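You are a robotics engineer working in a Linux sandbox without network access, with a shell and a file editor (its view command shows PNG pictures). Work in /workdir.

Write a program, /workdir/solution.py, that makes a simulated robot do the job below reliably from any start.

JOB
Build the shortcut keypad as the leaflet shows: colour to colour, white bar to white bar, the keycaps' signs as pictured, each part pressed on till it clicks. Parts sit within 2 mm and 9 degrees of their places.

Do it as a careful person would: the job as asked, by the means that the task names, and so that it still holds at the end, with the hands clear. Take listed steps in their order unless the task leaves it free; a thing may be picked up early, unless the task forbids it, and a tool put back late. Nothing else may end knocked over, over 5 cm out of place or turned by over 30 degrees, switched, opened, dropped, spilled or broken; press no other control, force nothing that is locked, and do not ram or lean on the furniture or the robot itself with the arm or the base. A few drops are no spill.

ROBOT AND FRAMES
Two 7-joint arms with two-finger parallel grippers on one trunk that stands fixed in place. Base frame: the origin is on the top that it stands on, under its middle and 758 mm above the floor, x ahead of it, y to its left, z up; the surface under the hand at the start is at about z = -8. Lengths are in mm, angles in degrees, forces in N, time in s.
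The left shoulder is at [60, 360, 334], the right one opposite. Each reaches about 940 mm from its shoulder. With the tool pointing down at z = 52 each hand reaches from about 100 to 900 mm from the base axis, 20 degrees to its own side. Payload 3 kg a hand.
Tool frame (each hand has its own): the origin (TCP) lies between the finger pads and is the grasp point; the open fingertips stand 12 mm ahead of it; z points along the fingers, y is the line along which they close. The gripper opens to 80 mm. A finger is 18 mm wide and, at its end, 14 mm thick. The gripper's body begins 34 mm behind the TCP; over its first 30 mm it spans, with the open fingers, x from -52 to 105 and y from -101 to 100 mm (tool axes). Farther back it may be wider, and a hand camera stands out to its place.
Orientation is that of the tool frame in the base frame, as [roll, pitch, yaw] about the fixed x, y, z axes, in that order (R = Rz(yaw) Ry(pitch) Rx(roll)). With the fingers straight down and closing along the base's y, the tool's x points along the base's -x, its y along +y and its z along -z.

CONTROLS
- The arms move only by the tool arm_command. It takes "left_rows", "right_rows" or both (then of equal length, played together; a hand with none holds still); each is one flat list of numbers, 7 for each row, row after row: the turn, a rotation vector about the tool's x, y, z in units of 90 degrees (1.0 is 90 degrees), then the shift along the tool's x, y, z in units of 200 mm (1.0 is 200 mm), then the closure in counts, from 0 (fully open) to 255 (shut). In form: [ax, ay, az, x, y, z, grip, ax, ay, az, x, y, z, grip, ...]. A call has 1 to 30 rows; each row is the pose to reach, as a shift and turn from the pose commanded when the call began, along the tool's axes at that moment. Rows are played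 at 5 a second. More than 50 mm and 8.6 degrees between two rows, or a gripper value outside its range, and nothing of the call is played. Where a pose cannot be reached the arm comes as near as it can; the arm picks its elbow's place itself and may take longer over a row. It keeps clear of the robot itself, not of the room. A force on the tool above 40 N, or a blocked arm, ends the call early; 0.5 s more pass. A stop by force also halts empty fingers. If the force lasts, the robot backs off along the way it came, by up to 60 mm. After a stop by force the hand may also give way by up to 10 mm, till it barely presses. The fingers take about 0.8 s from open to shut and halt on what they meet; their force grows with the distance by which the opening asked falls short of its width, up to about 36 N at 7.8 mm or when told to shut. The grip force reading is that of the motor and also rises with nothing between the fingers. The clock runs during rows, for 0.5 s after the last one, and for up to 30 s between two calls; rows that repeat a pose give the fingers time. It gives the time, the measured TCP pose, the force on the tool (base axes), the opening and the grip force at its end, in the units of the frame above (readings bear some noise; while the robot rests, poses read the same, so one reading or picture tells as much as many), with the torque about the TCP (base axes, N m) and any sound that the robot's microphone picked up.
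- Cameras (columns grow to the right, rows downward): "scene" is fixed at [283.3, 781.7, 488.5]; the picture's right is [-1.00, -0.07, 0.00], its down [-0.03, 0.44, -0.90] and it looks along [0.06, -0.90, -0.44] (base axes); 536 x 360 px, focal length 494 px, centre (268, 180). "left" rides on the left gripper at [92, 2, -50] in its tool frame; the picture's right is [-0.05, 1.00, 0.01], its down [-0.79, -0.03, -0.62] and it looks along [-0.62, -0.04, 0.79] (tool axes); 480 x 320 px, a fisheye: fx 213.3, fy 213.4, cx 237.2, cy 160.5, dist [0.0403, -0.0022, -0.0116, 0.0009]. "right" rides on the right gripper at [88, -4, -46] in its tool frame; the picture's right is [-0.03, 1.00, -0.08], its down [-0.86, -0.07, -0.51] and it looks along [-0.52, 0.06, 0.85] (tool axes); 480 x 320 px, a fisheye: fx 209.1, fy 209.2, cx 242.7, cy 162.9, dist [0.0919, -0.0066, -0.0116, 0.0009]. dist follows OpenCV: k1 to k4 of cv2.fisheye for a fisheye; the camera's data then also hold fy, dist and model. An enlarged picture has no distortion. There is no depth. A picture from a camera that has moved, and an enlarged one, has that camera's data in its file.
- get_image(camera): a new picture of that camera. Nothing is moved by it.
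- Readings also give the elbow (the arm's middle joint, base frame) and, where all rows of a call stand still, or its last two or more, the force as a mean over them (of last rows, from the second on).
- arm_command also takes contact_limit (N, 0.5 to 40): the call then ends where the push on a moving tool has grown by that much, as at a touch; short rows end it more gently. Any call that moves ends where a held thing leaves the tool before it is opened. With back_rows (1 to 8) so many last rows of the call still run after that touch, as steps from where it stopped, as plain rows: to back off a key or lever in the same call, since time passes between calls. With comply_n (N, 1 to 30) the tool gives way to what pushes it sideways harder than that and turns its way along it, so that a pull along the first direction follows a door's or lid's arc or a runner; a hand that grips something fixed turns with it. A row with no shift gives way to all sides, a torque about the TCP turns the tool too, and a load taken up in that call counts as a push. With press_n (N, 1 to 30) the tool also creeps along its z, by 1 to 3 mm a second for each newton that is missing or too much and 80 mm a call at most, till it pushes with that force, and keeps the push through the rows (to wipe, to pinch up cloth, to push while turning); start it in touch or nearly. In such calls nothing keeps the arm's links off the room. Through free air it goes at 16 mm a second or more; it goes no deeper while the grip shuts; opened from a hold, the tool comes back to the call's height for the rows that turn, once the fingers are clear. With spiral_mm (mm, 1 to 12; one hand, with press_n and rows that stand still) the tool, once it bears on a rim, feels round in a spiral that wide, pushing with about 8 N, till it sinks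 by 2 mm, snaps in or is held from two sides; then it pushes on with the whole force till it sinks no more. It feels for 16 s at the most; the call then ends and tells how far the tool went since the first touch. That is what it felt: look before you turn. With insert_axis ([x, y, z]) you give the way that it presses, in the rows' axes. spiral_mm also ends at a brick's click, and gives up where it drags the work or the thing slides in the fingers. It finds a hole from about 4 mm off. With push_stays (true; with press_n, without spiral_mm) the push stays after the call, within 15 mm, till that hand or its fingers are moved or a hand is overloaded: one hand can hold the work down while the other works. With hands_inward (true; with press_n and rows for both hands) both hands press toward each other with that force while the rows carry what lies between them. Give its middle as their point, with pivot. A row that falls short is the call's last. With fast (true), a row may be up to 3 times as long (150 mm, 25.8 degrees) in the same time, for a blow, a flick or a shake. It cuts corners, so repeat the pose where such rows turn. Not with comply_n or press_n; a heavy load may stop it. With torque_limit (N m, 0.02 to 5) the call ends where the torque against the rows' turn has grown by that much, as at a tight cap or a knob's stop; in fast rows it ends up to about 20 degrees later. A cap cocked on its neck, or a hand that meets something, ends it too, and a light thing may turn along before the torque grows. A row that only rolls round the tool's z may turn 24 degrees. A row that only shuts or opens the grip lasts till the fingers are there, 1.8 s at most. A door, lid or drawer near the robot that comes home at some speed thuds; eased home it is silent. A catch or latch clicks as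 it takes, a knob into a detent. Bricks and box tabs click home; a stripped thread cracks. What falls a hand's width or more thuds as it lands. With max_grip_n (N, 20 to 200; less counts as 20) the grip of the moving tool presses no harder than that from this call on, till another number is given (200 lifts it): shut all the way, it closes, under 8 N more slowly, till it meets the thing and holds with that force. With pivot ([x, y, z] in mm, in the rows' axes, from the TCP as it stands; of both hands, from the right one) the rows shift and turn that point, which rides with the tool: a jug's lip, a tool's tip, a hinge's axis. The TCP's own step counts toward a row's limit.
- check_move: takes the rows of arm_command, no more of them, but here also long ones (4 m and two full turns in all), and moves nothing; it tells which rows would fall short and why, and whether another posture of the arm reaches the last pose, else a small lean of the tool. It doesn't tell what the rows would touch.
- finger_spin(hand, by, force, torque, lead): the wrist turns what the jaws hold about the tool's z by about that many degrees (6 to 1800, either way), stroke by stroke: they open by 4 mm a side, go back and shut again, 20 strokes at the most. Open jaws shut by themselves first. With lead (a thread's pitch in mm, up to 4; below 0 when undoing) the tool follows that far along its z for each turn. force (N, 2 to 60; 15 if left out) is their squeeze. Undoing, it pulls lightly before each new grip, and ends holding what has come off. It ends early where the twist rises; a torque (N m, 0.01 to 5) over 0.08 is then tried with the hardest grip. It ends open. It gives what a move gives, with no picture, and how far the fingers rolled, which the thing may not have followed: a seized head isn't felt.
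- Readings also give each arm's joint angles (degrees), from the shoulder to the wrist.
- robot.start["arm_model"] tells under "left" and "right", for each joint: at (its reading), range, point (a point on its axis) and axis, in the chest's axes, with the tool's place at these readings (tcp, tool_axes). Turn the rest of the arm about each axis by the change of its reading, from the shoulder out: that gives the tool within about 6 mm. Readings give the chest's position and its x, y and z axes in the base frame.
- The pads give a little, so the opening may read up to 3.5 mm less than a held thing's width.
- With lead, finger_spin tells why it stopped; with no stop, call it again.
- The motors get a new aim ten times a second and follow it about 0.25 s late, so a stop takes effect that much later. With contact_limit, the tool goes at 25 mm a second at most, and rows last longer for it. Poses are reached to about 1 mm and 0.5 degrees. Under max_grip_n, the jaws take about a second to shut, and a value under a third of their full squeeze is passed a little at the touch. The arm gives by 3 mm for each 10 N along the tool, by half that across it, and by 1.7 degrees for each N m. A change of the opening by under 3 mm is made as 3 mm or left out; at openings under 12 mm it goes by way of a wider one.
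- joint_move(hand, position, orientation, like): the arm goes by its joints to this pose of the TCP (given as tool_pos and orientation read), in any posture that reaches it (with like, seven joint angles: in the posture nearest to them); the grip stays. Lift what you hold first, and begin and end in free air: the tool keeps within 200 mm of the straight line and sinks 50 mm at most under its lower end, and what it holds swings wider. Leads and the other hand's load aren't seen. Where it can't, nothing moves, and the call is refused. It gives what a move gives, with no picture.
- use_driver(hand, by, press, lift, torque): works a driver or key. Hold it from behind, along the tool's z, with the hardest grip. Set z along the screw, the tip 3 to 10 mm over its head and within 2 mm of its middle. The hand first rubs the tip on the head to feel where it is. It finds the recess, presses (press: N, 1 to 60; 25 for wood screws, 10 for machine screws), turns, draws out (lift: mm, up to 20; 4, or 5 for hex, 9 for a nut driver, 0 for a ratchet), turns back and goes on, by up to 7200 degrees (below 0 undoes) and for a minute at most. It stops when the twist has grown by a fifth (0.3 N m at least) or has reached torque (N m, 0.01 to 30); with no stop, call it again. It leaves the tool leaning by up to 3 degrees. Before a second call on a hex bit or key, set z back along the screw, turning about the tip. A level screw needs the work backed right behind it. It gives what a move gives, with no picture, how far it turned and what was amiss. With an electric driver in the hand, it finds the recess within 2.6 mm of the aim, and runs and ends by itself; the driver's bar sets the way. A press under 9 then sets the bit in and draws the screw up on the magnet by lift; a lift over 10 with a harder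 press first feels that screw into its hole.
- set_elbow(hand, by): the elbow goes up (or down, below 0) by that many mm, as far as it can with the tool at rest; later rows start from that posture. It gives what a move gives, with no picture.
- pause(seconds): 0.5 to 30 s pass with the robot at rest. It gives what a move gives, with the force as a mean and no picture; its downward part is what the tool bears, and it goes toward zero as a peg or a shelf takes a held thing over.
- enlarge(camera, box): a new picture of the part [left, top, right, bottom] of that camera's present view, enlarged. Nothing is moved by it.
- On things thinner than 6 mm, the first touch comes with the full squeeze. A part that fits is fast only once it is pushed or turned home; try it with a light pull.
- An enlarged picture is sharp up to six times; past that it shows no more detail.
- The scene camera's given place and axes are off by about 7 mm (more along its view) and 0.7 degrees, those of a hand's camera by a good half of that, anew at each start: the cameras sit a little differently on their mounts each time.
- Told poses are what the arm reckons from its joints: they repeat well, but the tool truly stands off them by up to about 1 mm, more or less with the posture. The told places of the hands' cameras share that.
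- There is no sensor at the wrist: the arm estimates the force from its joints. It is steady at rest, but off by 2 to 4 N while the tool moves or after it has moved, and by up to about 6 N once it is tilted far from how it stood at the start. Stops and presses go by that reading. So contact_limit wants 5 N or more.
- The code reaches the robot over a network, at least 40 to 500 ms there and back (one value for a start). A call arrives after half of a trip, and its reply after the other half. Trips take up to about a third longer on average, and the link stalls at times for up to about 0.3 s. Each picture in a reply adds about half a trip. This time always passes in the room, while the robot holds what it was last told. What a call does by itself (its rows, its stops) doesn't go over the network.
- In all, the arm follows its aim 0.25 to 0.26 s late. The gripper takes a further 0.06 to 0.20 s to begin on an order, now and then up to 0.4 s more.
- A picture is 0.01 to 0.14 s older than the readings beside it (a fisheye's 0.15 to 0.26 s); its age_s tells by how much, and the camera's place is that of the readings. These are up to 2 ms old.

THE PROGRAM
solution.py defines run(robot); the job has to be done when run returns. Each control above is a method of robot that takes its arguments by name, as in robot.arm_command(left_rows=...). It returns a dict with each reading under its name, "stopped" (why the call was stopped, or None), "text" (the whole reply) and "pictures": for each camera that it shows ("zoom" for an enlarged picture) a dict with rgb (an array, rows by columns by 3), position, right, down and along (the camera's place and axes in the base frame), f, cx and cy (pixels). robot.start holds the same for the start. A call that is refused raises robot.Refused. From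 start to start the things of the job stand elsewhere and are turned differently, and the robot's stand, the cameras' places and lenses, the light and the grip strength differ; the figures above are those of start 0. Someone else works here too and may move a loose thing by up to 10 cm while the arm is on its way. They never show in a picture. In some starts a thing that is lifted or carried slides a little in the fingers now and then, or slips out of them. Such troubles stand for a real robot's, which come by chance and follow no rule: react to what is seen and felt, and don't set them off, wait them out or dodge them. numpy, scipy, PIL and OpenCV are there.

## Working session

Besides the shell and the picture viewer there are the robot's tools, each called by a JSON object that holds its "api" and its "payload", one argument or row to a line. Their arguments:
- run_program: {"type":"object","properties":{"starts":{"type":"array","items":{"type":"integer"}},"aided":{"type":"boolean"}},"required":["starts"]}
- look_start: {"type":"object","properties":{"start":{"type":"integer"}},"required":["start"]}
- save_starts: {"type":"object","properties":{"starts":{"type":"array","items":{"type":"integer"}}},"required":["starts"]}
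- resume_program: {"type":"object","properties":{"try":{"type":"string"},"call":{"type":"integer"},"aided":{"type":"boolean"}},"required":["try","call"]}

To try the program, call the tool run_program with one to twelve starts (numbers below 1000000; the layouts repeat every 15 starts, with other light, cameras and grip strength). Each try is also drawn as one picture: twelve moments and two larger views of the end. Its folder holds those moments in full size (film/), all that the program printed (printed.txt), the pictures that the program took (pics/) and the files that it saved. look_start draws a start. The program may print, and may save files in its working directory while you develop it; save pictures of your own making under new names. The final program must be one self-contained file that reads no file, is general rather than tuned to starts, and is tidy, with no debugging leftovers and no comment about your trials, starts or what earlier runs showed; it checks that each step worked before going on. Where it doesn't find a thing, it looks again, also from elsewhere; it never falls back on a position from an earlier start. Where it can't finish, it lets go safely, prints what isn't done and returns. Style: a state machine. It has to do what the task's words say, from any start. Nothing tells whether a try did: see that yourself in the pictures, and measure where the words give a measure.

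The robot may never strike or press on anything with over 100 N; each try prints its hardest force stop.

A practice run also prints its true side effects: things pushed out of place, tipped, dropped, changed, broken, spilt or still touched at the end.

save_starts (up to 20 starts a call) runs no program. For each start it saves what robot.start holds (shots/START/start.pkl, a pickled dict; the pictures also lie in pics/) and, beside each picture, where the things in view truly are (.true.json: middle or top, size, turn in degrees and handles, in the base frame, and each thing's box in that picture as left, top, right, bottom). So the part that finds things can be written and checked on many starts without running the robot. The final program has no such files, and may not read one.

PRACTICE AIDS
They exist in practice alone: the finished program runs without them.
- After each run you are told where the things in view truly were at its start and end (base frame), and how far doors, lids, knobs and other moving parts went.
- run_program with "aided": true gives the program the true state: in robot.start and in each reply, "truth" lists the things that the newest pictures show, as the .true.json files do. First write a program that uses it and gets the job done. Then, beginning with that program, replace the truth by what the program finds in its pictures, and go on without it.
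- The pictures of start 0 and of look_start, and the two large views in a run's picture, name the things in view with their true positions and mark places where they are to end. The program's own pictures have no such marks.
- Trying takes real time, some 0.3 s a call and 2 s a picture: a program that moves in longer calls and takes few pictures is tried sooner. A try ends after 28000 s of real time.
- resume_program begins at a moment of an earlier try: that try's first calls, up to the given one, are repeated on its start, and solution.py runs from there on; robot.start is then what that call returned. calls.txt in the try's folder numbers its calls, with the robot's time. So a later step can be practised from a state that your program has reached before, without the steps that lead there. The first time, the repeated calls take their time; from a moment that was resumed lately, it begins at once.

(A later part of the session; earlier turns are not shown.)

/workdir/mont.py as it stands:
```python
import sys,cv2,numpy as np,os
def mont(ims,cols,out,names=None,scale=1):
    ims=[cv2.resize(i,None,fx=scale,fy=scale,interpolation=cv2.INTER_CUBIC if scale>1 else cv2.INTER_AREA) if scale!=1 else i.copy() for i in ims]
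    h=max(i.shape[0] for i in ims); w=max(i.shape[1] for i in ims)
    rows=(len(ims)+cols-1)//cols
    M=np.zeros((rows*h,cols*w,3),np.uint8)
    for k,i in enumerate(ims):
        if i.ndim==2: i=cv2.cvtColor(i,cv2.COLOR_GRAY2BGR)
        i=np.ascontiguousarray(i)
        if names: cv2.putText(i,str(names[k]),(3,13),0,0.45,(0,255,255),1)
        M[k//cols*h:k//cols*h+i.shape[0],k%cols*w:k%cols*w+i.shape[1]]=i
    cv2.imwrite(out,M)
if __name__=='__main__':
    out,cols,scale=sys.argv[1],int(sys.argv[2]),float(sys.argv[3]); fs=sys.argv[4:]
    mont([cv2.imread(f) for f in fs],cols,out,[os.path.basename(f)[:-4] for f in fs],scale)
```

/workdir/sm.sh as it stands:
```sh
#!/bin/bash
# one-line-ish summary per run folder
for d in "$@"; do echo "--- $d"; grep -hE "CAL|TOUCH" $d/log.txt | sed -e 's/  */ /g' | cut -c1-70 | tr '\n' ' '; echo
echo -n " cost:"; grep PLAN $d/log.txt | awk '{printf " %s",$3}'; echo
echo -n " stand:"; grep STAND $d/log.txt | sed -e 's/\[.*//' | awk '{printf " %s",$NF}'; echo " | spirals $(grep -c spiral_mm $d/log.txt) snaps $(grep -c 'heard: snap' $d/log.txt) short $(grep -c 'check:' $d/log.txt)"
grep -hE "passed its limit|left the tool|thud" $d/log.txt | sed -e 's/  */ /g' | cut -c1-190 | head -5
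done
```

{"api": "run_program", "payload": {
  "starts": [30,16,18,19,20,21]
}}

```text
start 30: the program ran to its end; ended at 499 s after 454 calls; force stops 0; side effects: none; picture: runs/023_start30/film.png
truly, at the start (base frame, mm): keypad case middle [241.0, 143.0, 8.0], turned -107.0 degrees; red key switch middle [150.0, -74.0, 23.0], turned -109.0 degrees; red keycap middle [281.0, -14.0, 21.0], turned -119.0 degrees; green key switch middle [193.0, -131.0, 23.0], turned 162.0 degrees; green keycap middle [155.0, -26.0, 21.0], turned -110.0 degrees; yellow key switch middle [260.0, -55.0, 23.0], turned 73.0 degrees; yellow keycap middle [202.0, -90.0, 21.0], turned -6.0 degrees; blue key switch middle [132.0, -131.0, 23.0], turned 36.0 degrees; blue keycap middle [236.0, -111.0, 21.0], turned -83.0 degrees; orange key switch middle [168.0, 9.0, 23.0], turned 7.0 degrees; orange keycap middle [206.0, -48.0, 21.0], turned -53.0 degrees; purple key switch middle [223.0, -13.0, 23.0], turned 19.0 degrees; purple keycap middle [251.0, -152.0, 21.0], turned -170.0 degrees; volume knob middle [132.0, -166.0, 23.0], turned 83.0 degrees; volume knob middle [176.0, -199.0, 23.0], turned -13.0 degrees; display middle [242.0, -206.0, 22.0], turned 84.0 degrees
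truly, at the end (base frame, mm): keypad case middle [241.0, 144.0, 8.0], turned -107.0 degrees; red key switch middle [260.0, 194.0, 14.0], turned -107.0 degrees; red keycap middle [281.0, -14.0, 21.0], turned -119.0 degrees; green key switch middle [251.0, 164.0, 14.0], turned -107.0 degrees; green keycap middle [155.0, -27.0, 21.0], turned -110.0 degrees; yellow key switch middle [241.0, 134.0, 14.0], turned -107.0 degrees; yellow keycap middle [241.0, 134.0, 24.0], turned 73.0 degrees; blue key switch middle [220.0, 206.0, 14.0], turned -107.0 degrees; blue keycap middle [236.0, -111.0, 21.0], turned -83.0 degrees; orange key switch middle [211.0, 176.0, 14.0], turned -107.0 degrees; orange keycap middle [206.0, -48.0, 21.0], turned -53.0 degrees; purple key switch middle [202.0, 146.0, 14.0], turned -107.0 degrees; purple keycap middle [251.0, -152.0, 21.0], turned -170.0 degrees; volume knob middle [132.0, -166.0, 23.0], turned 83.0 degrees; volume knob middle [176.0, -199.0, 23.0], turned -13.0 degrees; display middle [289.0, 152.0, 13.0], turned -107.0 degrees
[315] Setback in carry: no way leads there
[410] Setback in grip: the way down to the green keycap is blocked
[420] Setback in grip: the way down to the green keycap is blocked
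[425] Setback in prepare: the arm fell short of its pose
[430] Setback in prepare: the arm fell short of its pose
[435] Setback in prepare: the arm fell short of its pose
[440] Setback in prepare: the arm fell short of its pose
[445] Setback in prepare: the arm fell short of its pose
[450] Setback in prepare: the arm fell short of its pose
[454] Not fitted: green keycap, red keycap, purple keycap, orange keycap, blue keycap, knob, knob
['calibrate', 'survey', 'set_down:red switch', 'calibrate', 'set_down:blue switch', 'push:blue switch'] pics 106 real 485

start 16: the program ran to its end; ended at 302 s after 328 calls; force stops 0; side effects: none; picture: runs/023_start16/film.png
truly, at the start (base frame, mm): keypad case middle [321.0, -156.0, 6.0], turned 20.0 degrees; red key switch middle [341.0, -360.0, 21.0], turned 16.0 degrees; red keycap middle [396.0, -362.0, 19.0], turned -97.0 degrees; green key switch middle [354.0, -411.0, 21.0], turned -8.0 degrees; green keycap middle [343.0, -321.0, 19.0], turned 154.0 degrees; yellow key switch middle [385.0, -315.0, 21.0], turned 143.0 degrees; yellow keycap middle [332.0, -452.0, 19.0], turned 9.0 degrees; blue key switch middle [415.0, -388.0, 21.0], turned 40.0 degrees; blue keycap middle [432.0, -417.0, 19.0], turned 1.0 degrees; orange key switch middle [382.0, -431.0, 21.0], turned 39.0 degrees; orange keycap middle [289.0, -376.0, 19.0], turned -13.0 degrees; purple key switch middle [285.0, -345.0, 21.0], turned 8.0 degrees; purple keycap middle [319.0, -399.0, 19.0], turned -16.0 degrees; volume knob middle [316.0, -510.0, 21.0], turned 77.0 degrees; volume knob middle [394.0, -488.0, 21.0], turned 37.0 degrees; display middle [432.0, -472.0, 21.0], turned 107.0 degrees
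truly, at the end (base frame, mm): keypad case middle [320.0, -155.0, 6.0], turned 20.0 degrees; red key switch middle [270.0, -169.0, 12.0], turned 20.0 degrees; red keycap middle [395.0, -362.0, 19.0], turned -97.0 degrees; green key switch middle [299.0, -159.0, 12.0], turned 21.0 degrees; green keycap middle [343.0, -321.0, 19.0], turned 154.0 degrees; yellow key switch middle [328.0, -148.0, 12.0], turned 21.0 degrees; yellow keycap middle [332.0, -452.0, 19.0], turned 9.0 degrees; blue key switch middle [415.0, -388.0, 21.0], turned 40.0 degrees; blue keycap middle [432.0, -417.0, 19.0], turned 1.0 degrees; orange key switch middle [382.0, -431.0, 21.0], turned 39.0 degrees; orange keycap middle [289.0, -376.0, 19.0], turned -13.0 degrees; purple key switch middle [342.0, -186.0, 12.0], turned 21.0 degrees; purple keycap middle [319.0, -399.0, 19.0], turned -16.0 degrees; volume knob middle [316.0, -510.0, 21.0], turned 77.0 degrees; volume knob middle [394.0, -488.0, 21.0], turned 37.0 degrees; display middle [285.0, -122.0, 11.0], turned 20.0 degrees
[268] Setback in prepare: row 1 steps farther than a row can; nothing moved
[276] Setback in prepare: row 1 steps farther than a row can; nothing moved
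[284] Setback in prepare: row 1 steps farther than a row can; nothing moved
[292] Setback in prepare: row 1 steps farther than a row can; nothing moved
[300] Setback in prepare: row 1 steps farther than a row can; nothing moved
[308] Setback in prepare: row 1 steps farther than a row can; nothing moved
[316] Setback in prepare: row 1 steps farther than a row can; nothing moved
[324] Setback in prepare: row 1 steps farther than a row can; nothing moved
[328] Not fitted: orange switch, blue switch, yellow keycap, green keycap, red keycap, purple keycap, orange keycap, blue keycap, knob, knob
['calibrate', 'survey', 'calibrate'] pics 71 real 323

start 18: the program ran to its end; ended at 140 s after 160 calls; force stops 0; side effects: none; picture: runs/023_start18/film.png
truly, at the start (base frame, mm): keypad case middle [260.0, -185.0, 9.0], turned 100.0 degrees; red key switch middle [308.0, -315.0, 24.0], turned 5.0 degrees; red keycap middle [418.0, -397.0, 22.0], turned -143.0 degrees; green key switch middle [371.0, -310.0, 24.0], turned 130.0 degrees; green keycap middle [451.0, -412.0, 22.0], turned -77.0 degrees; yellow key switch middle [335.0, -412.0, 24.0], turned -157.0 degrees; yellow keycap middle [430.0, -291.0, 22.0], turned 135.0 degrees; blue key switch middle [325.0, -371.0, 24.0], turned -46.0 degrees; blue keycap middle [386.0, -432.0, 22.0], turned 132.0 degrees; orange key switch middle [332.0, -442.0, 24.0], turned 86.0 degrees; orange keycap middle [370.0, -344.0, 22.0], turned 88.0 degrees; purple key switch middle [434.0, -343.0, 24.0], turned -159.0 degrees; purple keycap middle [379.0, -376.0, 22.0], turned 100.0 degrees; volume knob middle [339.0, -476.0, 24.0], turned -39.0 degrees; volume knob middle [405.0, -480.0, 24.0],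 turned -166.0 degrees; display middle [447.0, -469.0, 23.0], turned 100.0 degrees
truly, at the end (base frame, mm): keypad case middle [260.0, -185.0, 9.0], turned 100.0 degrees; red key switch middle [308.0, -315.0, 24.0], turned 5.0 degrees; red keycap middle [418.0, -397.0, 22.0], turned -143.0 degrees; green key switch middle [371.0, -310.0, 24.0], turned 130.0 degrees; green keycap middle [451.0, -412.0, 22.0], turned -77.0 degrees; yellow key switch middle [335.0, -412.0, 24.0], turned -157.0 degrees; yellow keycap middle [430.0, -291.0, 22.0], turned 135.0 degrees; blue key switch middle [325.0, -371.0, 24.0], turned -46.0 degrees; blue keycap middle [386.0, -432.0, 22.0], turned 132.0 degrees; orange key switch middle [332.0, -442.0, 24.0], turned 86.0 degrees; orange keycap middle [370.0, -344.0, 22.0], turned 88.0 degrees; purple key switch middle [434.0, -343.0, 24.0], turned -159.0 degrees; purple keycap middle [379.0, -376.0, 22.0], turned 100.0 degrees; volume knob middle [339.0, -476.0, 24.0], turned -39.0 degrees; volume knob middle [405.0, -480.0, 24.0], turned -166.0 degrees; display middle [405.0, -323.0, 23.0], turned 90.0 degrees
[140] Setback in calibrate: no way leads there
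[150] Setback in calibrate: no way leads there
[160] Setback in finish: no way leads there
[160] Not fitted: display, yellow switch, green switch, red switch, purple switch, orange switch, blue switch, yellow keycap, green keycap, red keycap, purple keycap, orange keycap, blue keycap, knob, knob
['calibrate', 'survey', 'set_down:display', 'set_down:display', 'calibrate', 'calibrate'] pics 32 real 159

start 19: the program ran to its end; ended at 722 s after 698 calls; force stops 2, the hardest at 103 N; side effects: none; picture: runs/023_start19/film.png
truly, at the start (base frame, mm): keypad case middle [246.0, 77.0, 16.0], turned -30.0 degrees; red key switch middle [337.0, -120.0, 30.0], turned 121.0 degrees; red keycap middle [229.0, -126.0, 28.0], turned -67.0 degrees; green key switch middle [242.0, -164.0, 30.0], turned -176.0 degrees; green keycap middle [241.0, -203.0, 28.0], turned -124.0 degrees; yellow key switch middle [279.0, -119.0, 30.0], turned -158.0 degrees; yellow keycap middle [322.0, -154.0, 28.0], turned 65.0 degrees; blue key switch middle [322.0, -210.0, 30.0], turned -85.0 degrees; blue keycap middle [269.0, -72.0, 28.0], turned 61.0 degrees; orange key switch middle [336.0, -86.0, 30.0], turned 22.0 degrees; orange keycap middle [273.0, -157.0, 28.0], turned -115.0 degrees; purple key switch middle [274.0, -213.0, 30.0], turned 179.0 degrees; purple keycap middle [226.0, -74.0, 28.0], turned -91.0 degrees; volume knob middle [217.0, -259.0, 31.0], turned 32.0 degrees; volume knob middle [301.0, -244.0, 31.0], turned 48.0 degrees; display middle [346.0, -249.0, 30.0], turned 92.0 degrees
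truly, at the end (base frame, mm): keypad case middle [243.0, 84.0, 16.0], turned -29.0 degrees; red key switch middle [199.0, 113.0, 22.0], turned -29.0 degrees; red keycap middle [199.0, 113.0, 31.0], turned 61.0 degrees; green keycap middle [226.0, 98.0, 31.0], turned -28.0 degrees; yellow key switch middle [253.0, 83.0, 22.0], turned -29.0 degrees; yellow keycap middle [253.0, 83.0, 31.0], turned 153.0 degrees; blue key switch middle [180.0, 77.0, 22.0], turned -29.0 degrees; blue keycap middle [180.0, 77.0, 31.0], turned -29.0 degrees; orange key switch middle [207.0, 63.0, 22.0], turned -28.0 degrees; orange keycap middle [207.0, 63.0, 31.0], turned -118.0 degrees; purple key switch middle [234.0, 48.0, 22.0], turned -29.0 degrees; purple keycap middle [234.0, 48.0, 31.0], turned -119.0 degrees; volume knob middle [302.0, 85.0, 30.0], turned 123.0 degrees; volume knob middle [275.0, 36.0, 30.0], turned 50.0 degrees; display middle [245.0, 132.0, 21.0], turned -29.0 degrees; keypad parts board middle [286.0, -165.0, 14.0], turned -95.0 degrees
[54] Setback in touch: the arm fell short of its pose
[247] Setback in carry: the orange switch has slid too far
[366] Setback in press: the green keycap does not go in
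[392] Setback in grip: stopped in row 2 (left hand): the force on the tool passed its limit at 103 N (the readings are from after the stop); the commanded pose is now the measured one
[492] Setback in approach: the orange keycap is not where it was
[591] Setback in approach: stopped in row 4 (left hand): the force on the tool passed its limit at 40 N (the readings are from after the stop); the commanded pose is now the measured one
[632] Setback in approach: the knob is not where it was
[653] Setback in grip: the way down to the knob is blocked
[665] Setback in grip: the way down to the knob is blocked
[698] The keypad is built.
['calibrate', 'survey', 'set_down:orange switch', 'set_down:green keycap', 'survey', 'survey', 'calibrate', 'survey'] pics 197 real 797

start 20: the program ran to its end; ended at 677 s after 514 calls; force stops 0; side effects: none; picture: runs/023_start20/film.png
truly, at the start (base frame, mm): keypad case middle [258.0, 177.0, 14.0], turned -107.0 degrees; red key switch middle [238.0, -47.0, 29.0], turned 45.0 degrees; red keycap middle [341.0, -19.0, 27.0], turned 15.0 degrees; green key switch middle [244.0, -79.0, 29.0], turned 34.0 degrees; green keycap middle [310.0, -42.0, 27.0], turned -118.0 degrees; yellow key switch middle [311.0, 5.0, 29.0], turned 115.0 degrees; yellow keycap middle [350.0, -102.0, 27.0], turned -172.0 degrees; blue key switch middle [271.0, 63.0, 29.0], turned 57.0 degrees; blue keycap middle [297.0, -94.0, 27.0], turned -96.0 degrees; orange key switch middle [321.0, 42.0, 29.0], turned -139.0 degrees; orange keycap middle [347.0, -69.0, 27.0], turned 94.0 degrees; purple key switch middle [247.0, 0.0, 29.0], turned 152.0 degrees; purple keycap middle [370.0, 26.0, 27.0], turned 126.0 degrees; volume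 knob middle [227.0, -144.0, 29.0], turned 171.0 degrees; volume knob middle [286.0, -136.0, 29.0], turned -16.0 degrees; display middle [318.0, -156.0, 29.0], turned 76.0 degrees
truly, at the end (base frame, mm): keypad case middle [244.0, 175.0, 14.0], turned -104.0 degrees; red key switch middle [261.0, 225.0, 20.0], turned -104.0 degrees; red keycap middle [341.0, -19.0, 27.0], turned 15.0 degrees; green key switch middle [253.0, 195.0, 20.0], turned -104.0 degrees; green keycap middle [253.0, 195.0, 30.0], turned -107.0 degrees; yellow key switch middle [246.0, 164.0, 20.0], turned -104.0 degrees; yellow keycap middle [246.0, 164.0, 30.0], turned -104.0 degrees; blue key switch middle [221.0, 235.0, 20.0], turned -104.0 degrees; blue keycap middle [297.0, -94.0, 27.0], turned -96.0 degrees; orange key switch middle [213.0, 205.0, 20.0], turned -104.0 degrees; orange keycap middle [347.0, -69.0, 27.0], turned 94.0 degrees; purple key switch middle [206.0, 174.0, 20.0], turned -104.0 degrees; purple keycap middle [370.0, 26.0, 27.0], turned 126.0 degrees; volume knob middle [227.0, -144.0, 29.0], turned 171.0 degrees; volume knob middle [286.0, -136.0, 29.0], turned -16.0 degrees; display middle [293.0, 185.0, 19.0], turned -104.0 degrees
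[52] Setback in touch: stopped in row 4 (right hand): the arm was blocked (forearm on something outside); the commanded pose is now the measured one
[211] Setback in press: the arm fell short of its pose
[242] Setback in press: the arm fell short of its pose
[352] Setback in press: the arm fell short of its pose
[423] Setback in press: the arm fell short of its pose
[437] Setback in grip: stopped in row 4 (right hand): the held thing left the tool; the commanded pose is now the measured one
[486] Setback in grip: the way down to the green keycap is blocked
[514] Not fitted: green keycap, red keycap, purple keycap, orange keycap, blue keycap, knob, knob
['calibrate', 'survey', 'set_down:green switch', 'push:orange switch', 'survey'] pics 126 real 718

start 21: the program ran to its end; ended at 640 s after 591 calls; force stops 0; side effects: none; picture: runs/023_start21/film.png
truly, at the start (base frame, mm): keypad case middle [278.0, 112.0, 10.0], turned -169.0 degrees; red key switch middle [207.0, -164.0, 24.0], turned 147.0 degrees; red keycap middle [289.0, -127.0, 22.0], turned 156.0 degrees; green key switch middle [238.0, -135.0, 24.0], turned -64.0 degrees; green keycap middle [264.0, -181.0, 22.0], turned 44.0 degrees; yellow key switch middle [204.0, -96.0, 24.0], turned 79.0 degrees; yellow keycap middle [312.0, -205.0, 22.0], turned 29.0 degrees; blue key switch middle [258.0, -93.0, 24.0], turned 157.0 degrees; blue keycap middle [306.0, -171.0, 22.0], turned -61.0 degrees; orange key switch middle [207.0, -223.0, 24.0], turned 145.0 degrees; orange keycap middle [263.0, -227.0, 22.0], turned 95.0 degrees; purple key switch middle [202.0, -132.0, 24.0], turned 29.0 degrees; purple keycap middle [288.0, -73.0, 22.0], turned 102.0 degrees; volume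 knob middle [201.0, -257.0, 24.0], turned -30.0 degrees; volume knob middle [269.0, -259.0, 24.0], turned -159.0 degrees; display middle [319.0, -252.0, 24.0], turned 104.0 degrees
truly, at the end (base frame, mm): keypad case middle [281.0, 119.0, 10.0], turned -169.0 degrees; volume knob middle [238.0, 83.0, 23.0], turned 11.0 degrees; volume knob middle [227.0, 136.0, 23.0], turned -118.0 degrees; display middle [309.0, 82.0, 15.0], turned -169.0 degrees; keypad leaflet middle [520.0, -28.0, 125.0], turned -91.0 degrees; laptop lid middle [313.0, 381.0, 10.0], turned to -0.0 degrees (shut 0.0, open 110.0); laptop middle [313.0, 381.0, 0.0], turned -87.0 degrees; keypad parts board middle [254.0, -174.0, 8.0], turned -91.0 degrees; eraser middle [551.0, 351.0, 0.0], turned -75.0 degrees
truly, parts that move: laptop lid turns from 0 (shut) to 110 (open) degrees: -0 at the start, -0 to -0 on the way, -0 at the end
[53] Setback in touch: the arm fell short of its pose
[298] Setback in grip: the arm fell short of its pose
[332] Setback in press: the yellow keycap does not go in
[550] Setback in grip: the way down to the knob is blocked
[560] Setback in grip: the way down to the knob is blocked
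[591] The keypad is built.
['calibrate', 'survey', 'set_down:orange switch', 'set_down:yellow keycap', 'set_down:yellow keycap'] pics 161 real 727
```

```bash
cd /workdir && cat > lg.sh <<'E'
#!/bin/bash
# lg.sh run from to  : log lines between call numbers
awk -v a=$2 -v b=$3 '{ if (match($0,/^ +#[0-9]+/)) {s=substr($0,RSTART,RLENGTH); sub(/ +#/,"",s); n=s+0} else if ($1=="==") n=$4+0; if (n>=a && n<=b) print }' runs/$1*/log.txt | sed -e 's/  */ /g' | cut -c1-${4:-190}
E
chmod +x lg.sh; ./sm.sh runs/023*; ./lg.sh 023_start19 345 396
```

```text
--- runs/023_start16
 CAL 6 [-1.94 1.93 -9.56][-0.1 -0.1 0.2] 0.9912121619416138 8.91150087  TOUCH -1.46 8.91  CAL 6 [ 0.5 -6.16 10.56][ 0.4 -0.2 -0.1] 0.9916909494227112 8.9115008 
 cost: 0.0 0.0 0.0 0.3 1.6 2.2 4.1 0.1 4.0 4.0 4.0 4.0 4.0 4.0 4.0 4.0
 stand: -0.12 -0.02 -0.38 -0.23 -0.01 | spirals 0 snaps 6 short 20
--- runs/023_start18
 CAL 6 [ 0.26 -2.35 -3.68][ 0. -0.2 0.1] 1.002892943827766 11.81417003  TOUCH 0.99 12.8 
 cost: 3.8 6.7 7.8 6.8 7.8 4.9 9.8 6.8
 stand: | spirals 0 snaps 0 short 32
--- runs/023_start19
 CAL 6 [ 3.29 -2.96 -6.05][ 0.5 -0.1 0. ] 0.9923726268073717 18.321662  TOUCH 1.38 19.7  CAL 6 [-1.68 -6.13 -1.13][-0.1 -0.4 -0. ] 0.9923527725908154 19.52185  TOUCH -0.12 19.4 
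 cost: 1.0 0.0 0.0 1.0 0.0 0.1 0.0 0.0 0.6 0.1 0.0 0.1 0.1 1.8 0.0 0.3 0.0 0.0 0.0 0.0 0.0 87.3 91.0 87.0 0.0 0.0 0.0
 stand: -0.2 -0.13 0.02 0.05 -0.03 -0.03 -0.05 0.09 0.06 0.22 0.03 0.05 -0.06 -0.15 0.08 | spirals 5 snaps 15 short 1
 #392 4r [320.5, -174.6, 46.3] F [-0.2, 2.3, 5.8] gap 0.0 ['stopped in row 2 (left hand): the force on the tool passed its limit at 103 N (the readings are from after the']
!! Setback in grip: stopped in row 2 (left hand): the force on the tool passed its limit at 103 N (the readings are from after the stop); the commanded pose is now the measured one
 #591 4r [465.3, -236.1, 78.6] F [0.2, 0.6, -0.1] gap 29.3 ['stopped in row 4 (left hand): the force on the tool passed its limit at 40 N (the readings are from after the ']
!! Setback in approach: stopped in row 4 (left hand): the force on the tool passed its limit at 40 N (the readings are from after the stop); the commanded pose is now the measured one
--- runs/023_start20
 CAL 6 [-0.52 0.87 6.46][-0.1 0.3 0. ] 1.015715312880487 17.8467453511 
 cost: 0.2 0.1 3.0 0.0 0.1 0.0 0.9 0.0 0.0 0.4 0.5 0.1 0.0 20.6 72.7 103.9 60.6 292.3 69.3 85.3 122.2 6.7 110.5 56.5
 stand: 0.22 0.17 0.03 0.53 -0.02 -0.09 1.1 -0.05 -0.45 -0.08 0.16 | spirals 4 snaps 9 short 0
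 #437 4r [253.2, 195.0, 61.2] F [-1.3, 0.8, 0.3] gap 0.0 ['hardest press of base, trunk or arm so far: 33 N', 'stopped in row 4 (right hand): the held thing left the tool; the commanded pose
!! Setback in grip: stopped in row 4 (right hand): the held thing left the tool; the commanded pose is now the measured one
--- runs/023_start21
 CAL 6 [-0.06 -0.24 -0.96][-0.3 -0. -0.6] 0.9625842349812445 12.595476  TOUCH 0.7 13.3 
 cost: 0.0 0.3 0.0 0.0 0.2 3.0 0.0 0.0 0.0 0.0 0.0 0.0 0.0 0.0 0.0 0.0 0.0 0.0 0.0 0.0
 stand: -0.3 -0.07 -0.0 -0.08 -0.19 0.15 0.04 0.35 -0.16 -0.06 0.05 0.16 0.06 0.09 0.1 | spirals 4 snaps 15 short 1
--- runs/023_start30
 CAL 6 [-1.4 3.02 3.26][ 0.2 -0.1 -0.1] 1.0078970811360095 12.15376223  TOUCH -0.35 11.8  TOUCH 0.68 11.8  CAL 6 [-1.82 -2.95 6.07][ 0. -0.5 -0.2] 1.0089918524382826 11.8 
 cost: 0.0 0.0 0.0 3.3 0.3 0.0 1.8 3.1 3.4 4.3 0.3 0.0 0.2 3.0 7.0 7.0 7.0 7.0 7.0 7.0 7.0
 stand: -0.06 -0.19 -0.06 0.0 0.02 0.01 1.2 -0.42 0.15 | spirals 1 snaps 8 short 22
== approach call 346 t=347 real=379 left green keycap
 #349 16r [214.5, -244.8, 104.7] F [-1.2, -0.2, -0.4] gap 26.8 
 find v104 green keycap q=0.93 [ 241.11 -203.4 24.6 ][ -0. -0. -124.4] d [ 0.08 -0.5 -1.33][ 0. -0. -0.3] hue 0.00
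 #351 3r [241.1, -203.9, 55.6] F [-2.5, -0.3, 0.6] gap 26.8 
 find v105 green keycap q=0.86 [ 240.96 -203.71 24.66][ -0. -0. -124.9] d [0.34 0.06 0.06][ 0. -0. -0.5] hue 0.09
== grip call 352 t=352 real=384 left green keycap
 CENTRE 0.6 [ 240.96 -203.71 37.06] calls 0 first [ 0.14 -0.19] left [ 0.14 -0.19]
 #353 10r {'contact_limit': 5} [240.9, -203.6, 36.4] F [-1.8, 0.8, 2.3] gap 26.8 
 #354 2r [240.9, -203.6, 36.7] F [-1.1, 1.5, 2.9] gap 15.7 
 #355 4r [240.7, -204.0, 65.1] F [-0.3, -0.8, -2.6] gap 15.7 
== carry call 355 t=357 real=388 left green keycap
 #357 15r [231.6, 90.1, 55.7] F [-1.7, -0.7, -0.5] gap 15.7 
 find v106 case q=0.98 [230.34 90.77 19.68][ 0. 0. -29.5] d [-0.34 0.06 -0.02][0. 0. 0.1] 
 settle v107 green keycap q=0.61 [230.18 91.5 43.65][ 0.3 -0. -29.8] d [-1.99 0.08 -0.16][ 0.1 -0.1 -0. ] hue 0.01
 find v107 green keycap q=0.53 [226.1 93.65 41.65][ 4.5 12.9 -28.5] d [-6.6 -0.08 -2.16][ 0.9 13.4 1.1] hue 0.06
== align call 359 t=361 real=394 left green keycap
 #360 4r [232.2, 90.8, 43.3] F [-0.2, 0.9, 1.5] gap 15.7 
 find v108 case q=1.00 [230.33 90.53 19.68][ 0. 0. -29.5] d [ 0.11 -0.21 -0.02][ 0. 0. -0.1] 
 settle v109 green keycap q=0.70 [229.7 91.74 31.28][ -0.2 0.4 -30.1] d [-0.7 -0.44 -0.09][ 0.1 0.5 -0.8] hue 0.00
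 find v109 green keycap q=0.63 [230.09 92.17 31.28][ 1.5 3.3 -28.5] d [-0.57 0.12 -0.09][1. 3.8 0.8] hue 0.01
 #363 3r [232.7, 89.6, 43.2] F [-1.7, 0.5, 0.3] gap 15.7 
 CENTRE 0.25 [232.72 89.55 38.23] calls 1 first [-0.52 1.25] left [-0.02 0.05]
== press call 363 t=364 real=398 left green keycap
 #364 6r [232.7, 89.5, 43.1] F [-3.5, 3.8, 15.9] gap 15.7 
 #365 6r {'press_n': 12, 'spiral_mm': 2} [227.2, 94.1, 40.8] F [-3.9, -8.0, 9.4] gap 15.7 ['the left tool went since the first touch: [-5.5, 4.7, -2.4]']
 #366 4r [227.5, 95.5, 40.9] F [-1.5, -3.3, 0.7] gap 15.7 
!! Setback in press: the green keycap does not go in
== recover call 366 t=384 real=435 left green keycap
 #367 3r [227.2, 96.1, 64.6] F [0.0, 0.6, -0.8] gap 15.7 
== set_down call 367 t=385 real=436 left green keycap
 #369 15r [320.6, -173.5, 43.1] F [-0.8, 1.6, 1.9] gap 15.7 
 #370 9r {'contact_limit': 5} [320.7, -173.0, 37.0] F [-1.7, 0.9, 4.1] gap 15.7 
 #371 2r [320.7, -172.9, 37.0] F [-1.6, 0.2, 1.6] gap 15.7 
 #372 2r [320.7, -172.9, 36.9] F [-1.5, 0.1, 1.3] gap 26.7 
 #373 4r [321.1, -172.9, 64.6] F [-2.0, -0.1, -1.4] gap 26.7 
== prepare call 373 t=395 real=447 left green keycap
 PLAN cost 0.1 left yaw 0 rest None twist -16 radius 592 hand 25 fingers [26.01 13.55]
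== approach call 375 t=395 real=447 left green keycap
 #378 5r [293.1, -211.6, 105.8] F [-1.6, 0.3, -0.8] gap 26.7 
 find v110 green keycap q=0.68 [ 320.13 -173.83 21.22][ 0. -0.1 -123.8] d [ 3.56 0.3 -3.77][-0. 0. 1.] hue 0.00
== prepare call 379 t=396 real=448 left green keycap
 PLAN cost 0.1 left yaw 0 rest None twist -15 radius 594 hand 24 fingers [26.01 11.12]
== approach call 381 t=396 real=449 left green keycap
 #384 4r [292.6, -215.6, 105.7] F [-0.3, 0.9, -0.4] gap 26.7 
 find v111 green keycap q=0.68 [ 320.13 -173.87 21.22][ 0. -0.1 -123.7] d [ 0.04 0.03 -0. ][-0. 0. 0.1] hue 0.00
 #386 4r [319.2, -174.2, 55.3] F [-0.5, -0.6, 1.7] gap 26.7 
 find v112 green keycap q=0.76 [ 320.74 -173.18 23.37][ -0. -0.1 -124.2] d [-0.91 0.12 2.15][-0. -0. -0.4] hue 0.05
== grip call 387 t=400 real=452 left green keycap
 #388 3r [321.6, -173.2, 55.6] F [-1.5, -0.1, 0.4] gap 26.7 
 #389 3r [320.2, -172.9, 56.0] F [-1.0, 1.2, 1.2] gap 26.7 
 CENTRE 0.6 [ 320.73 -173.16 35.77] calls 2 first [-1.53 -1.04] left [-0.53 0.26]
 #390 10r {'contact_limit': 5} [320.3, -172.4, 35.4] F [0.5, -0.6, 2.3] gap 26.7 
 #391 2r [320.2, -173.1, 37.1] F [-1.4, 1.1, 3.5] gap 15.6 
 #392 4r [320.5, -174.6, 46.3] F [-0.2, 2.3, 5.8] gap 0.0 ['stopped in row 2 (left hand): the force on the tool passed its limit at 103 N (the readings are from after the']
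!! Setback in grip: stopped in row 2 (left hand): the force on the tool passed its limit at 103 N (the readings are from after the stop); the commanded pose is now the measured one
== recover call 392 t=407 real=458 left green keycap
 #393 3r [319.8, -173.8, 61.7] F [-1.0, -0.2, -0.8] gap 0.0 
 #394 2r [319.8, -173.8, 61.6] F [-1.0, -0.2, -0.8] gap 30.0 
== survey call 394 t=409 real=460 left green keycap
```

```bash
cd /workdir && ls runs/023_start19/o1[01]*; python mont.py v/a.jpg 4 0.6 runs/023_start19/o10[4-9]* runs/023_start19/o11[0-2]*; ./lg.sh 023_start19 394 420 | grep -v "find v.*q=0.[0-3]"|head -40
```

```text
runs/023_start19/o100_align_case.jpg
runs/023_start19/o101_align_yellow_keycap.jpg
runs/023_start19/o102_check_case.jpg
runs/023_start19/o103_check_yellow_keycap.jpg
runs/023_start19/o104_approach_green_keycap.jpg
runs/023_start19/o105_approach_green_keycap.jpg
runs/023_start19/o106_carry_case.jpg
runs/023_start19/o107_carry_green_keycap.jpg
runs/023_start19/o108_align_case.jpg
runs/023_start19/o109_align_green_keycap.jpg
runs/023_start19/o110_approach_green_keycap.jpg
runs/023_start19/o111_approach_green_keycap.jpg
runs/023_start19/o112_approach_green_keycap.jpg
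runs/023_start19/o116_approach_green_keycap.jpg
runs/023_start19/o117_approach_green_keycap.jpg
runs/023_start19/o118_carry_case.jpg
runs/023_start19/o119_carry_green_keycap.jpg
 #394 2r [319.8, -173.8, 61.6] F [-1.0, -0.2, -0.8] gap 30.0 
== survey call 394 t=409 real=460 left green keycap
 #397 15r [327.0, -167.8, 304.3] F [-1.2, 1.4, -0.9] gap 80.0 
 find v114 green keycap q=0.93 [ 321.26 -172.49 25.33][ 0. 0. -124.8] d [4.34 1.08 1.63][ 0. 0. -124.8] hue 0.03
 PART display True [249.71 124.72 13.63][ 0. 0. -29.5]
 PART yellow switch True [257.1 75.36 14.82][ 0. 0. -29.5]
 PART green switch True [230.33 90.53 14.82][ 0. 0. -29.5]
 PART red switch True [203.57 105.7 14.82][ 0. 0. -29.5]
 PART purple switch True [237.19 40.24 14.82][ 0. 0. -29.5]
 PART orange switch True [210.43 55.41 14.82][ 0. 0. -29.5]
 PART blue switch True [183.66 70.58 14.82][ 0. 0. -29.5]
 PART yellow keycap True [257.1 75.36 26.23][ 0. 0. -29.5]
 PART green keycap True [ 321.26 -172.49 25.33][ 0. 0. -124.8]
 PART red keycap True [ 229.27 -126.19 21.67][-0. 0. 22.9]
 PART purple keycap True [226.87 -75.58 27.66][-0. 0. -1.2]
 PART orange keycap True [ 273.28 -157.46 25.28][ 0. 0. 65.2]
 PART blue keycap True [269.23 -72.94 25.87][-0. 0. 60.6]
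 PART knob True [ 217.69 -258.96 24.31][-0. 0. 0.]
 PART knob True [ 466.7 -235.1 23.59][-0. 0. 0.]
== prepare call 400 t=413 real=464 left green keycap
 PLAN cost 1.8 left yaw 0 rest None twist 164 radius 593 hand 19 fingers [26.01 13.71]
== approach call 402 t=413 real=464 left green keycap
 #405 15r [350.0, -131.8, 105.7] F [-1.0, 1.2, 1.0] gap 25.7 
 find v116 green keycap q=0.96 [ 320.46 -172.16 24.37][ -0. -0. -124.6] d [ 0.18 -0.85 -0.96][ 0. -0. 0.2] hue 0.00
 #407 4r [321.2, -172.0, 55.2] F [-0.2, 1.3, -0.5] gap 25.7 
 find v117 green keycap q=0.87 [ 320.42 -172.29 23.5 ][ -0. -0. -124.5] d [ 0.13 0.04 -0.87][-0. -0. 0.] hue 0.00
== grip call 408 t=419 real=469 left green keycap
 #409 3r [320.3, -172.2, 55.1] F [-1.9, 1.2, 1.3] gap 25.7 
 CENTRE 0.6 [ 320.42 -172.28 35.89] calls 1 first [0.78 0.28] left [-0.12 0.08]
 #410 10r {'contact_limit': 5} [319.9, -172.4, 36.3] F [-0.5, 0.5, 1.5] gap 25.7 
 #411 2r [320.0, -172.4, 36.8] F [-0.4, 0.7, 2.7] gap 15.7 
 #412 4r [319.9, -171.7, 64.3] F [-0.3, 0.9, -2.2] gap 15.7 
== carry call 412 t=425 real=474 left green keycap
 #414 30r [241.3, 58.5, 56.8] F [-0.8, -0.6, -0.6] gap 15.7 
 #415 7r [231.1, 90.5, 57.7] F [-1.3, -1.2, 0.7] gap 15.7 
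 find v118 case q=0.61 [227.83 95.68 19.69][ 0. -0. -29.3] d [-4.72 3.24 -0.01][ 0. -0. 0.3] 
 settle v119 green keycap q=0.84 [231.07 90.97 44.55][ -0.1 -0.3 -29.7] d [ 0.22 -0.13 -0.23][-0.1 -0.5 -0.2] hue 0.01
== align call 417 t=434 real=485 left green keycap
 #418 4r [227.5, 95.5, 45.0] F [-0.7, 1.0, 1.4] gap 15.7 
 find v120 case q=0.89 [227.52 95.43 19.67][ 0. -0. -29.3] d [-0.14 -0.37 -0.03][ 0. -0. 0.] 
```

View /workdir/v/a.jpg

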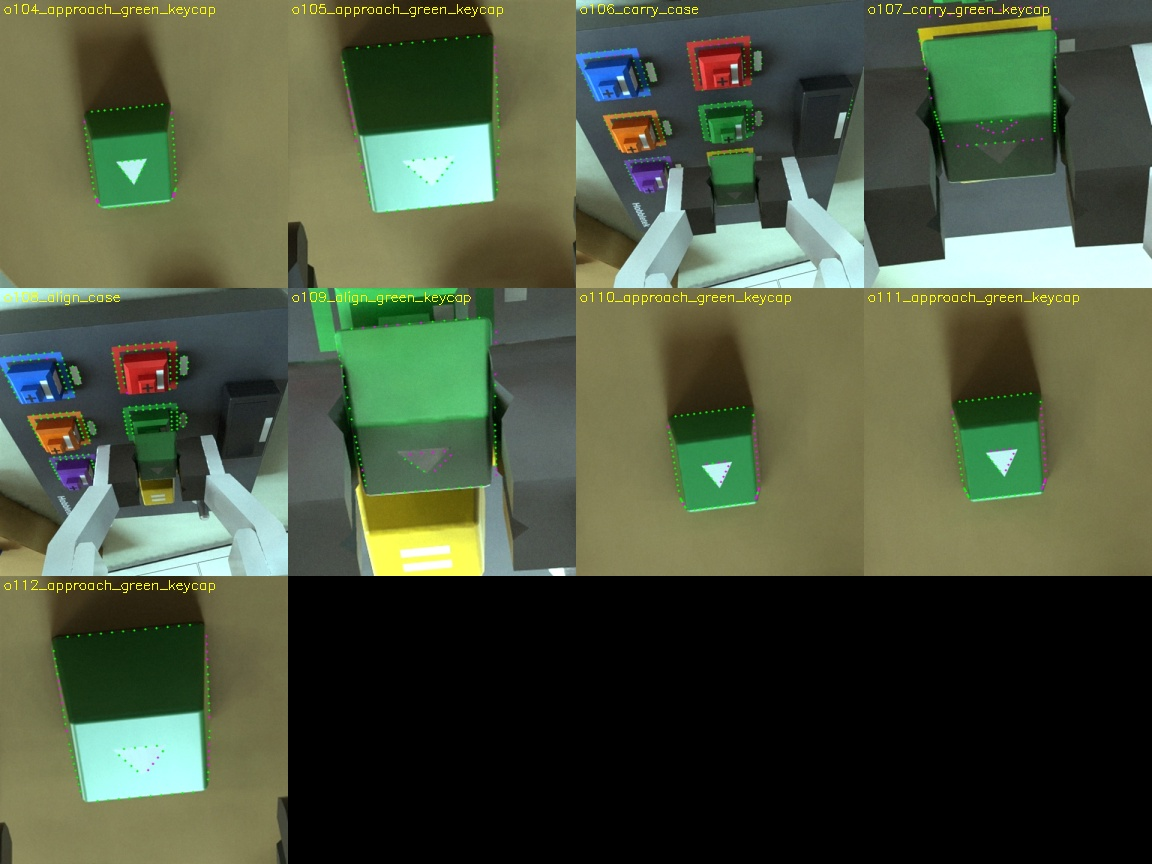

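```bash
cd /workdir && for r in 023_start30 023_start16 023_start19 023_start20 023_start21; do echo $r; awk '/^==/{st=$2} (st=="carry"||st=="align") && /settle|find/ && !/ case /{print st,$0}' runs/$r/log.txt | sed -e 's/  */ /g' -e 's/\] d /@/' -e 's/\[.*@/ /' | awk '{s=$0; sub(/.*q=/,"",s); q=s+0; t=$0; sub(/^[^\[]*\[/,"",t); split(t,a," "); if (q<0.75 || a[1]^2+a[2]^2>0.8) print}' | cut -c1-120; done; ./lg.sh 023_start19 238 256
```

```text
023_start30
carry find v30 display q=0.89  [ 1.32 -2.08 0.94][-1.1 0.4 0.5] 
carry settle v38 yellow switch q=0.68  [0.13 0.14 0.03][ 0. 0. -0.2] hue 0.00
carry find v38 yellow switch q=0.95  [ 0.87 -0.38 0.31][-0.3 0.1 -0.2] hue 0.00
carry settle v98 yellow keycap q=0.87  [ 0.36 -1.63 -0.47][-0.2 -0.2 0.3] hue 0.03
023_start16
carry settle v29 display q=0.30  [-0.17 0.05 0.06][ 0.1 -0.1 -0.1] 
carry find v29 display q=0.90  [ 1.56 -0.39 -3.97][-1. -1.9 0. ] 
carry settle v45 green switch q=0.71  [-0.21 -0.15 -0.11][-0. -0.1 0.3] hue 0.01
carry find v45 green switch q=0.80  [-3.91 -0.71 -0.05][ 0.8 15.3 2.4] hue 0.01
align settle v47 green switch q=0.72  [ 0.21 0.01 -0.1 ][-0. -0.1 0. ] hue 0.00
023_start19
carry settle v38 display q=0.62  [-0.3 0.19 0.28][ 0.8 -0. -0.1] 
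carry find v38 display q=0.65  [-0.3 0.65 0.43][ 1.5 -0. -0. ] 
align settle v40 display q=0.69  [-0.02 0.32 0.06][0.7 0. 0.1] 
align find v40 display q=0.69  [-0.05 0.52 0.13][ 1. 0.2 -0. ] 
carry settle v78 orange switch q=0.48  [ 0.11 -0.31 0.16][ 0. -0.2 0.2] hue 0.00
carry find v78 orange switch q=0.68  [-7.03 -0.2 0.64][ 0.7 18.7 1.4] hue 0.00
carry settle v99 yellow keycap q=0.89  [ 1.22 0.17 -0.44][-0.2 -0.5 -1.4] hue 0.01
carry settle v107 green keycap q=0.61  [-1.99 0.08 -0.16][ 0.1 -0.1 -0. ] hue 0.01
carry find v107 green keycap q=0.53  [-6.6 -0.08 -2.16][ 0.9 13.4 1.1] hue 0.06
align settle v109 green keycap q=0.70  [-0.7 -0.44 -0.09][ 0.1 0.5 -0.8] hue 0.00
align find v109 green keycap q=0.63  [-0.57 0.12 -0.09][1. 3.8 0.8] hue 0.01
carry settle v135 purple keycap q=0.57  [ 0.12 0.22 -0.17][ 0.4 -0.3 0.5] hue 0.13
carry find v135 purple keycap q=0.50  [ 0.2 -1.11 -0.97][-0.8 -1.7 1.5] hue 0.13
align settle v137 purple keycap q=0.52  [-0.05 -0.08 -0.09][ 0.3 -0.4 0.2] hue 0.14
align find v137 purple keycap q=0.50  [ 0.04 -1.23 -0.75][-0.9 -1.4 1.1] hue 0.14
carry settle v158 blue keycap q=0.73  [ 1.79 0.02 -0.13][-0. 0.1 -0.4] hue 0.01
023_start20
carry settle v56 red switch q=0.43  [ 0.1 -0.56 0.07][0.1 0. 0.2] hue 0.00
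023_start21
carry settle v77 blue switch q=0.41  [-0.13 -0.35 0.09][ 0.2 0. -0.4] hue 0.01
carry find v77 blue switch q=0.45  [ 6.9 -0.22 1.53][ 1.4 -21.7 -1.1] hue 0.01
align settle v79 blue switch q=0.91  [-1. -0.03 0.42][ 0.1 0. -0.1] hue 0.01
carry settle v95 yellow keycap q=0.95  [ 1.4 -0.73 0.16][0.3 0. 0.3] hue 0.01
carry settle v111 red keycap q=0.33  [-1.77 -0.17 0.15][ 0. -0.1 0. ] hue 0.03
carry find v111 red keycap q=0.91  [ 0.83 -0.71 1.59][ 4.6 -0.3 -0. ] hue 0.03
carry settle v119 purple keycap q=0.91  [ 1.02 0.94 -0.21][ 0.1 -0.1 0.7] hue 0.03
align find v139 blue keycap q=0.83  [-0.97 -0.3 -0.61][-1.5 -0. -0.1] hue 0.03
 #238 4r [335.1, -85.7, 55.0] F [0.3, 0.5, 1.2] gap 23.7 
 find v76 orange switch q=0.99 [336.15 -85.94 23.06][-0. -0. 22.1] d [0.5 0.03 0.31][-0. -0. -0.] hue 0.00
== grip call 239 t=243 real=262 left orange switch
 #240 3r [336.7, -86.0, 55.7] F [-1.3, -0.2, 0.6] gap 23.7 
 CENTRE 0.6 [336.15 -85.94 41.61] calls 1 first [-1.05 0.24] left [ 0.55 -0.06]
 #241 10r {'contact_limit': 5} [336.4, -86.1, 41.0] F [-0.3, 0.6, 0.6] gap 23.7 
 #242 2r [336.8, -85.9, 41.0] F [-0.9, 1.6, 1.9] gap 13.7 
 #243 3r [336.6, -85.5, 64.8] F [-0.8, 1.4, -0.4] gap 13.7 
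== carry call 243 t=249 real=268 left orange switch
 #245 10r [210.9, 54.5, 63.0] F [-0.5, -0.9, 0.1] gap 13.7 
 find v77 case q=0.99 [229.89 89.63 19.69][ -0. 0. -29.3] d [ 0.2 -0.15 -0.01][-0. -0. -0.] 
 settle v78 orange switch q=0.48 [210.76 54.44 45.48][ -0.1 0.1 -29.2] d [ 0.11 -0.31 0.16][ 0. -0.2 0.2] hue 0.00
 find v78 orange switch q=0.68 [204.6 58.04 46. ][ 5.3 18.4 -27.8] d [-7.03 -0.2 0.64][ 0.7 18.7 1.4] hue 0.00
!! Setback in carry: the orange switch has slid too far
== recover call 247 t=252 real=272 left orange switch
 #248 2r [210.8, 54.5, 64.4] F [-1.5, 0.8, -1.3] gap 13.7 
== set_down call 248 t=253 real=273 left orange switch
 #250 10r [307.3, -106.0, 50.7] F [-0.1, 0.9, 1.7] gap 13.7 
 #251 9r {'contact_limit': 5} [307.4, -106.8, 43.5] F [0.3, -0.1, 1.0] gap 13.7 
 #252 2r [307.4, -106.8, 43.6] F [0.2, -0.1, 1.0] gap 13.7 
 #253 2r [307.4, -106.8, 43.6] F [0.2, -0.1, 1.0] gap 24.7 
 #254 3r [307.0, -106.4, 64.4] F [1.1, 1.8, -0.2] gap 24.7 
== prepare call 254 t=261 real=281 left orange switch
 PLAN cost 0.0 left yaw 0 rest None twist -51 radius 528 hand 35 fingers [24.07 14.45]
== approach call 256 t=261 real=281 left orange switch
```

```bash
cd /workdir && python mont.py v/a.jpg 4 0.6 runs/023_start19/o078* runs/023_start19/o038*  runs/023_start19/o135* runs/023_start19/o158* runs/023_start16/o029* runs/023_start16/o045* runs/023_start20/o056* runs/023_start21/o077* runs/023_start21/o111* runs/023_start30/o030* runs/023_start19/o137* runs/023_start21/o095*
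```

```text
(no output)
```

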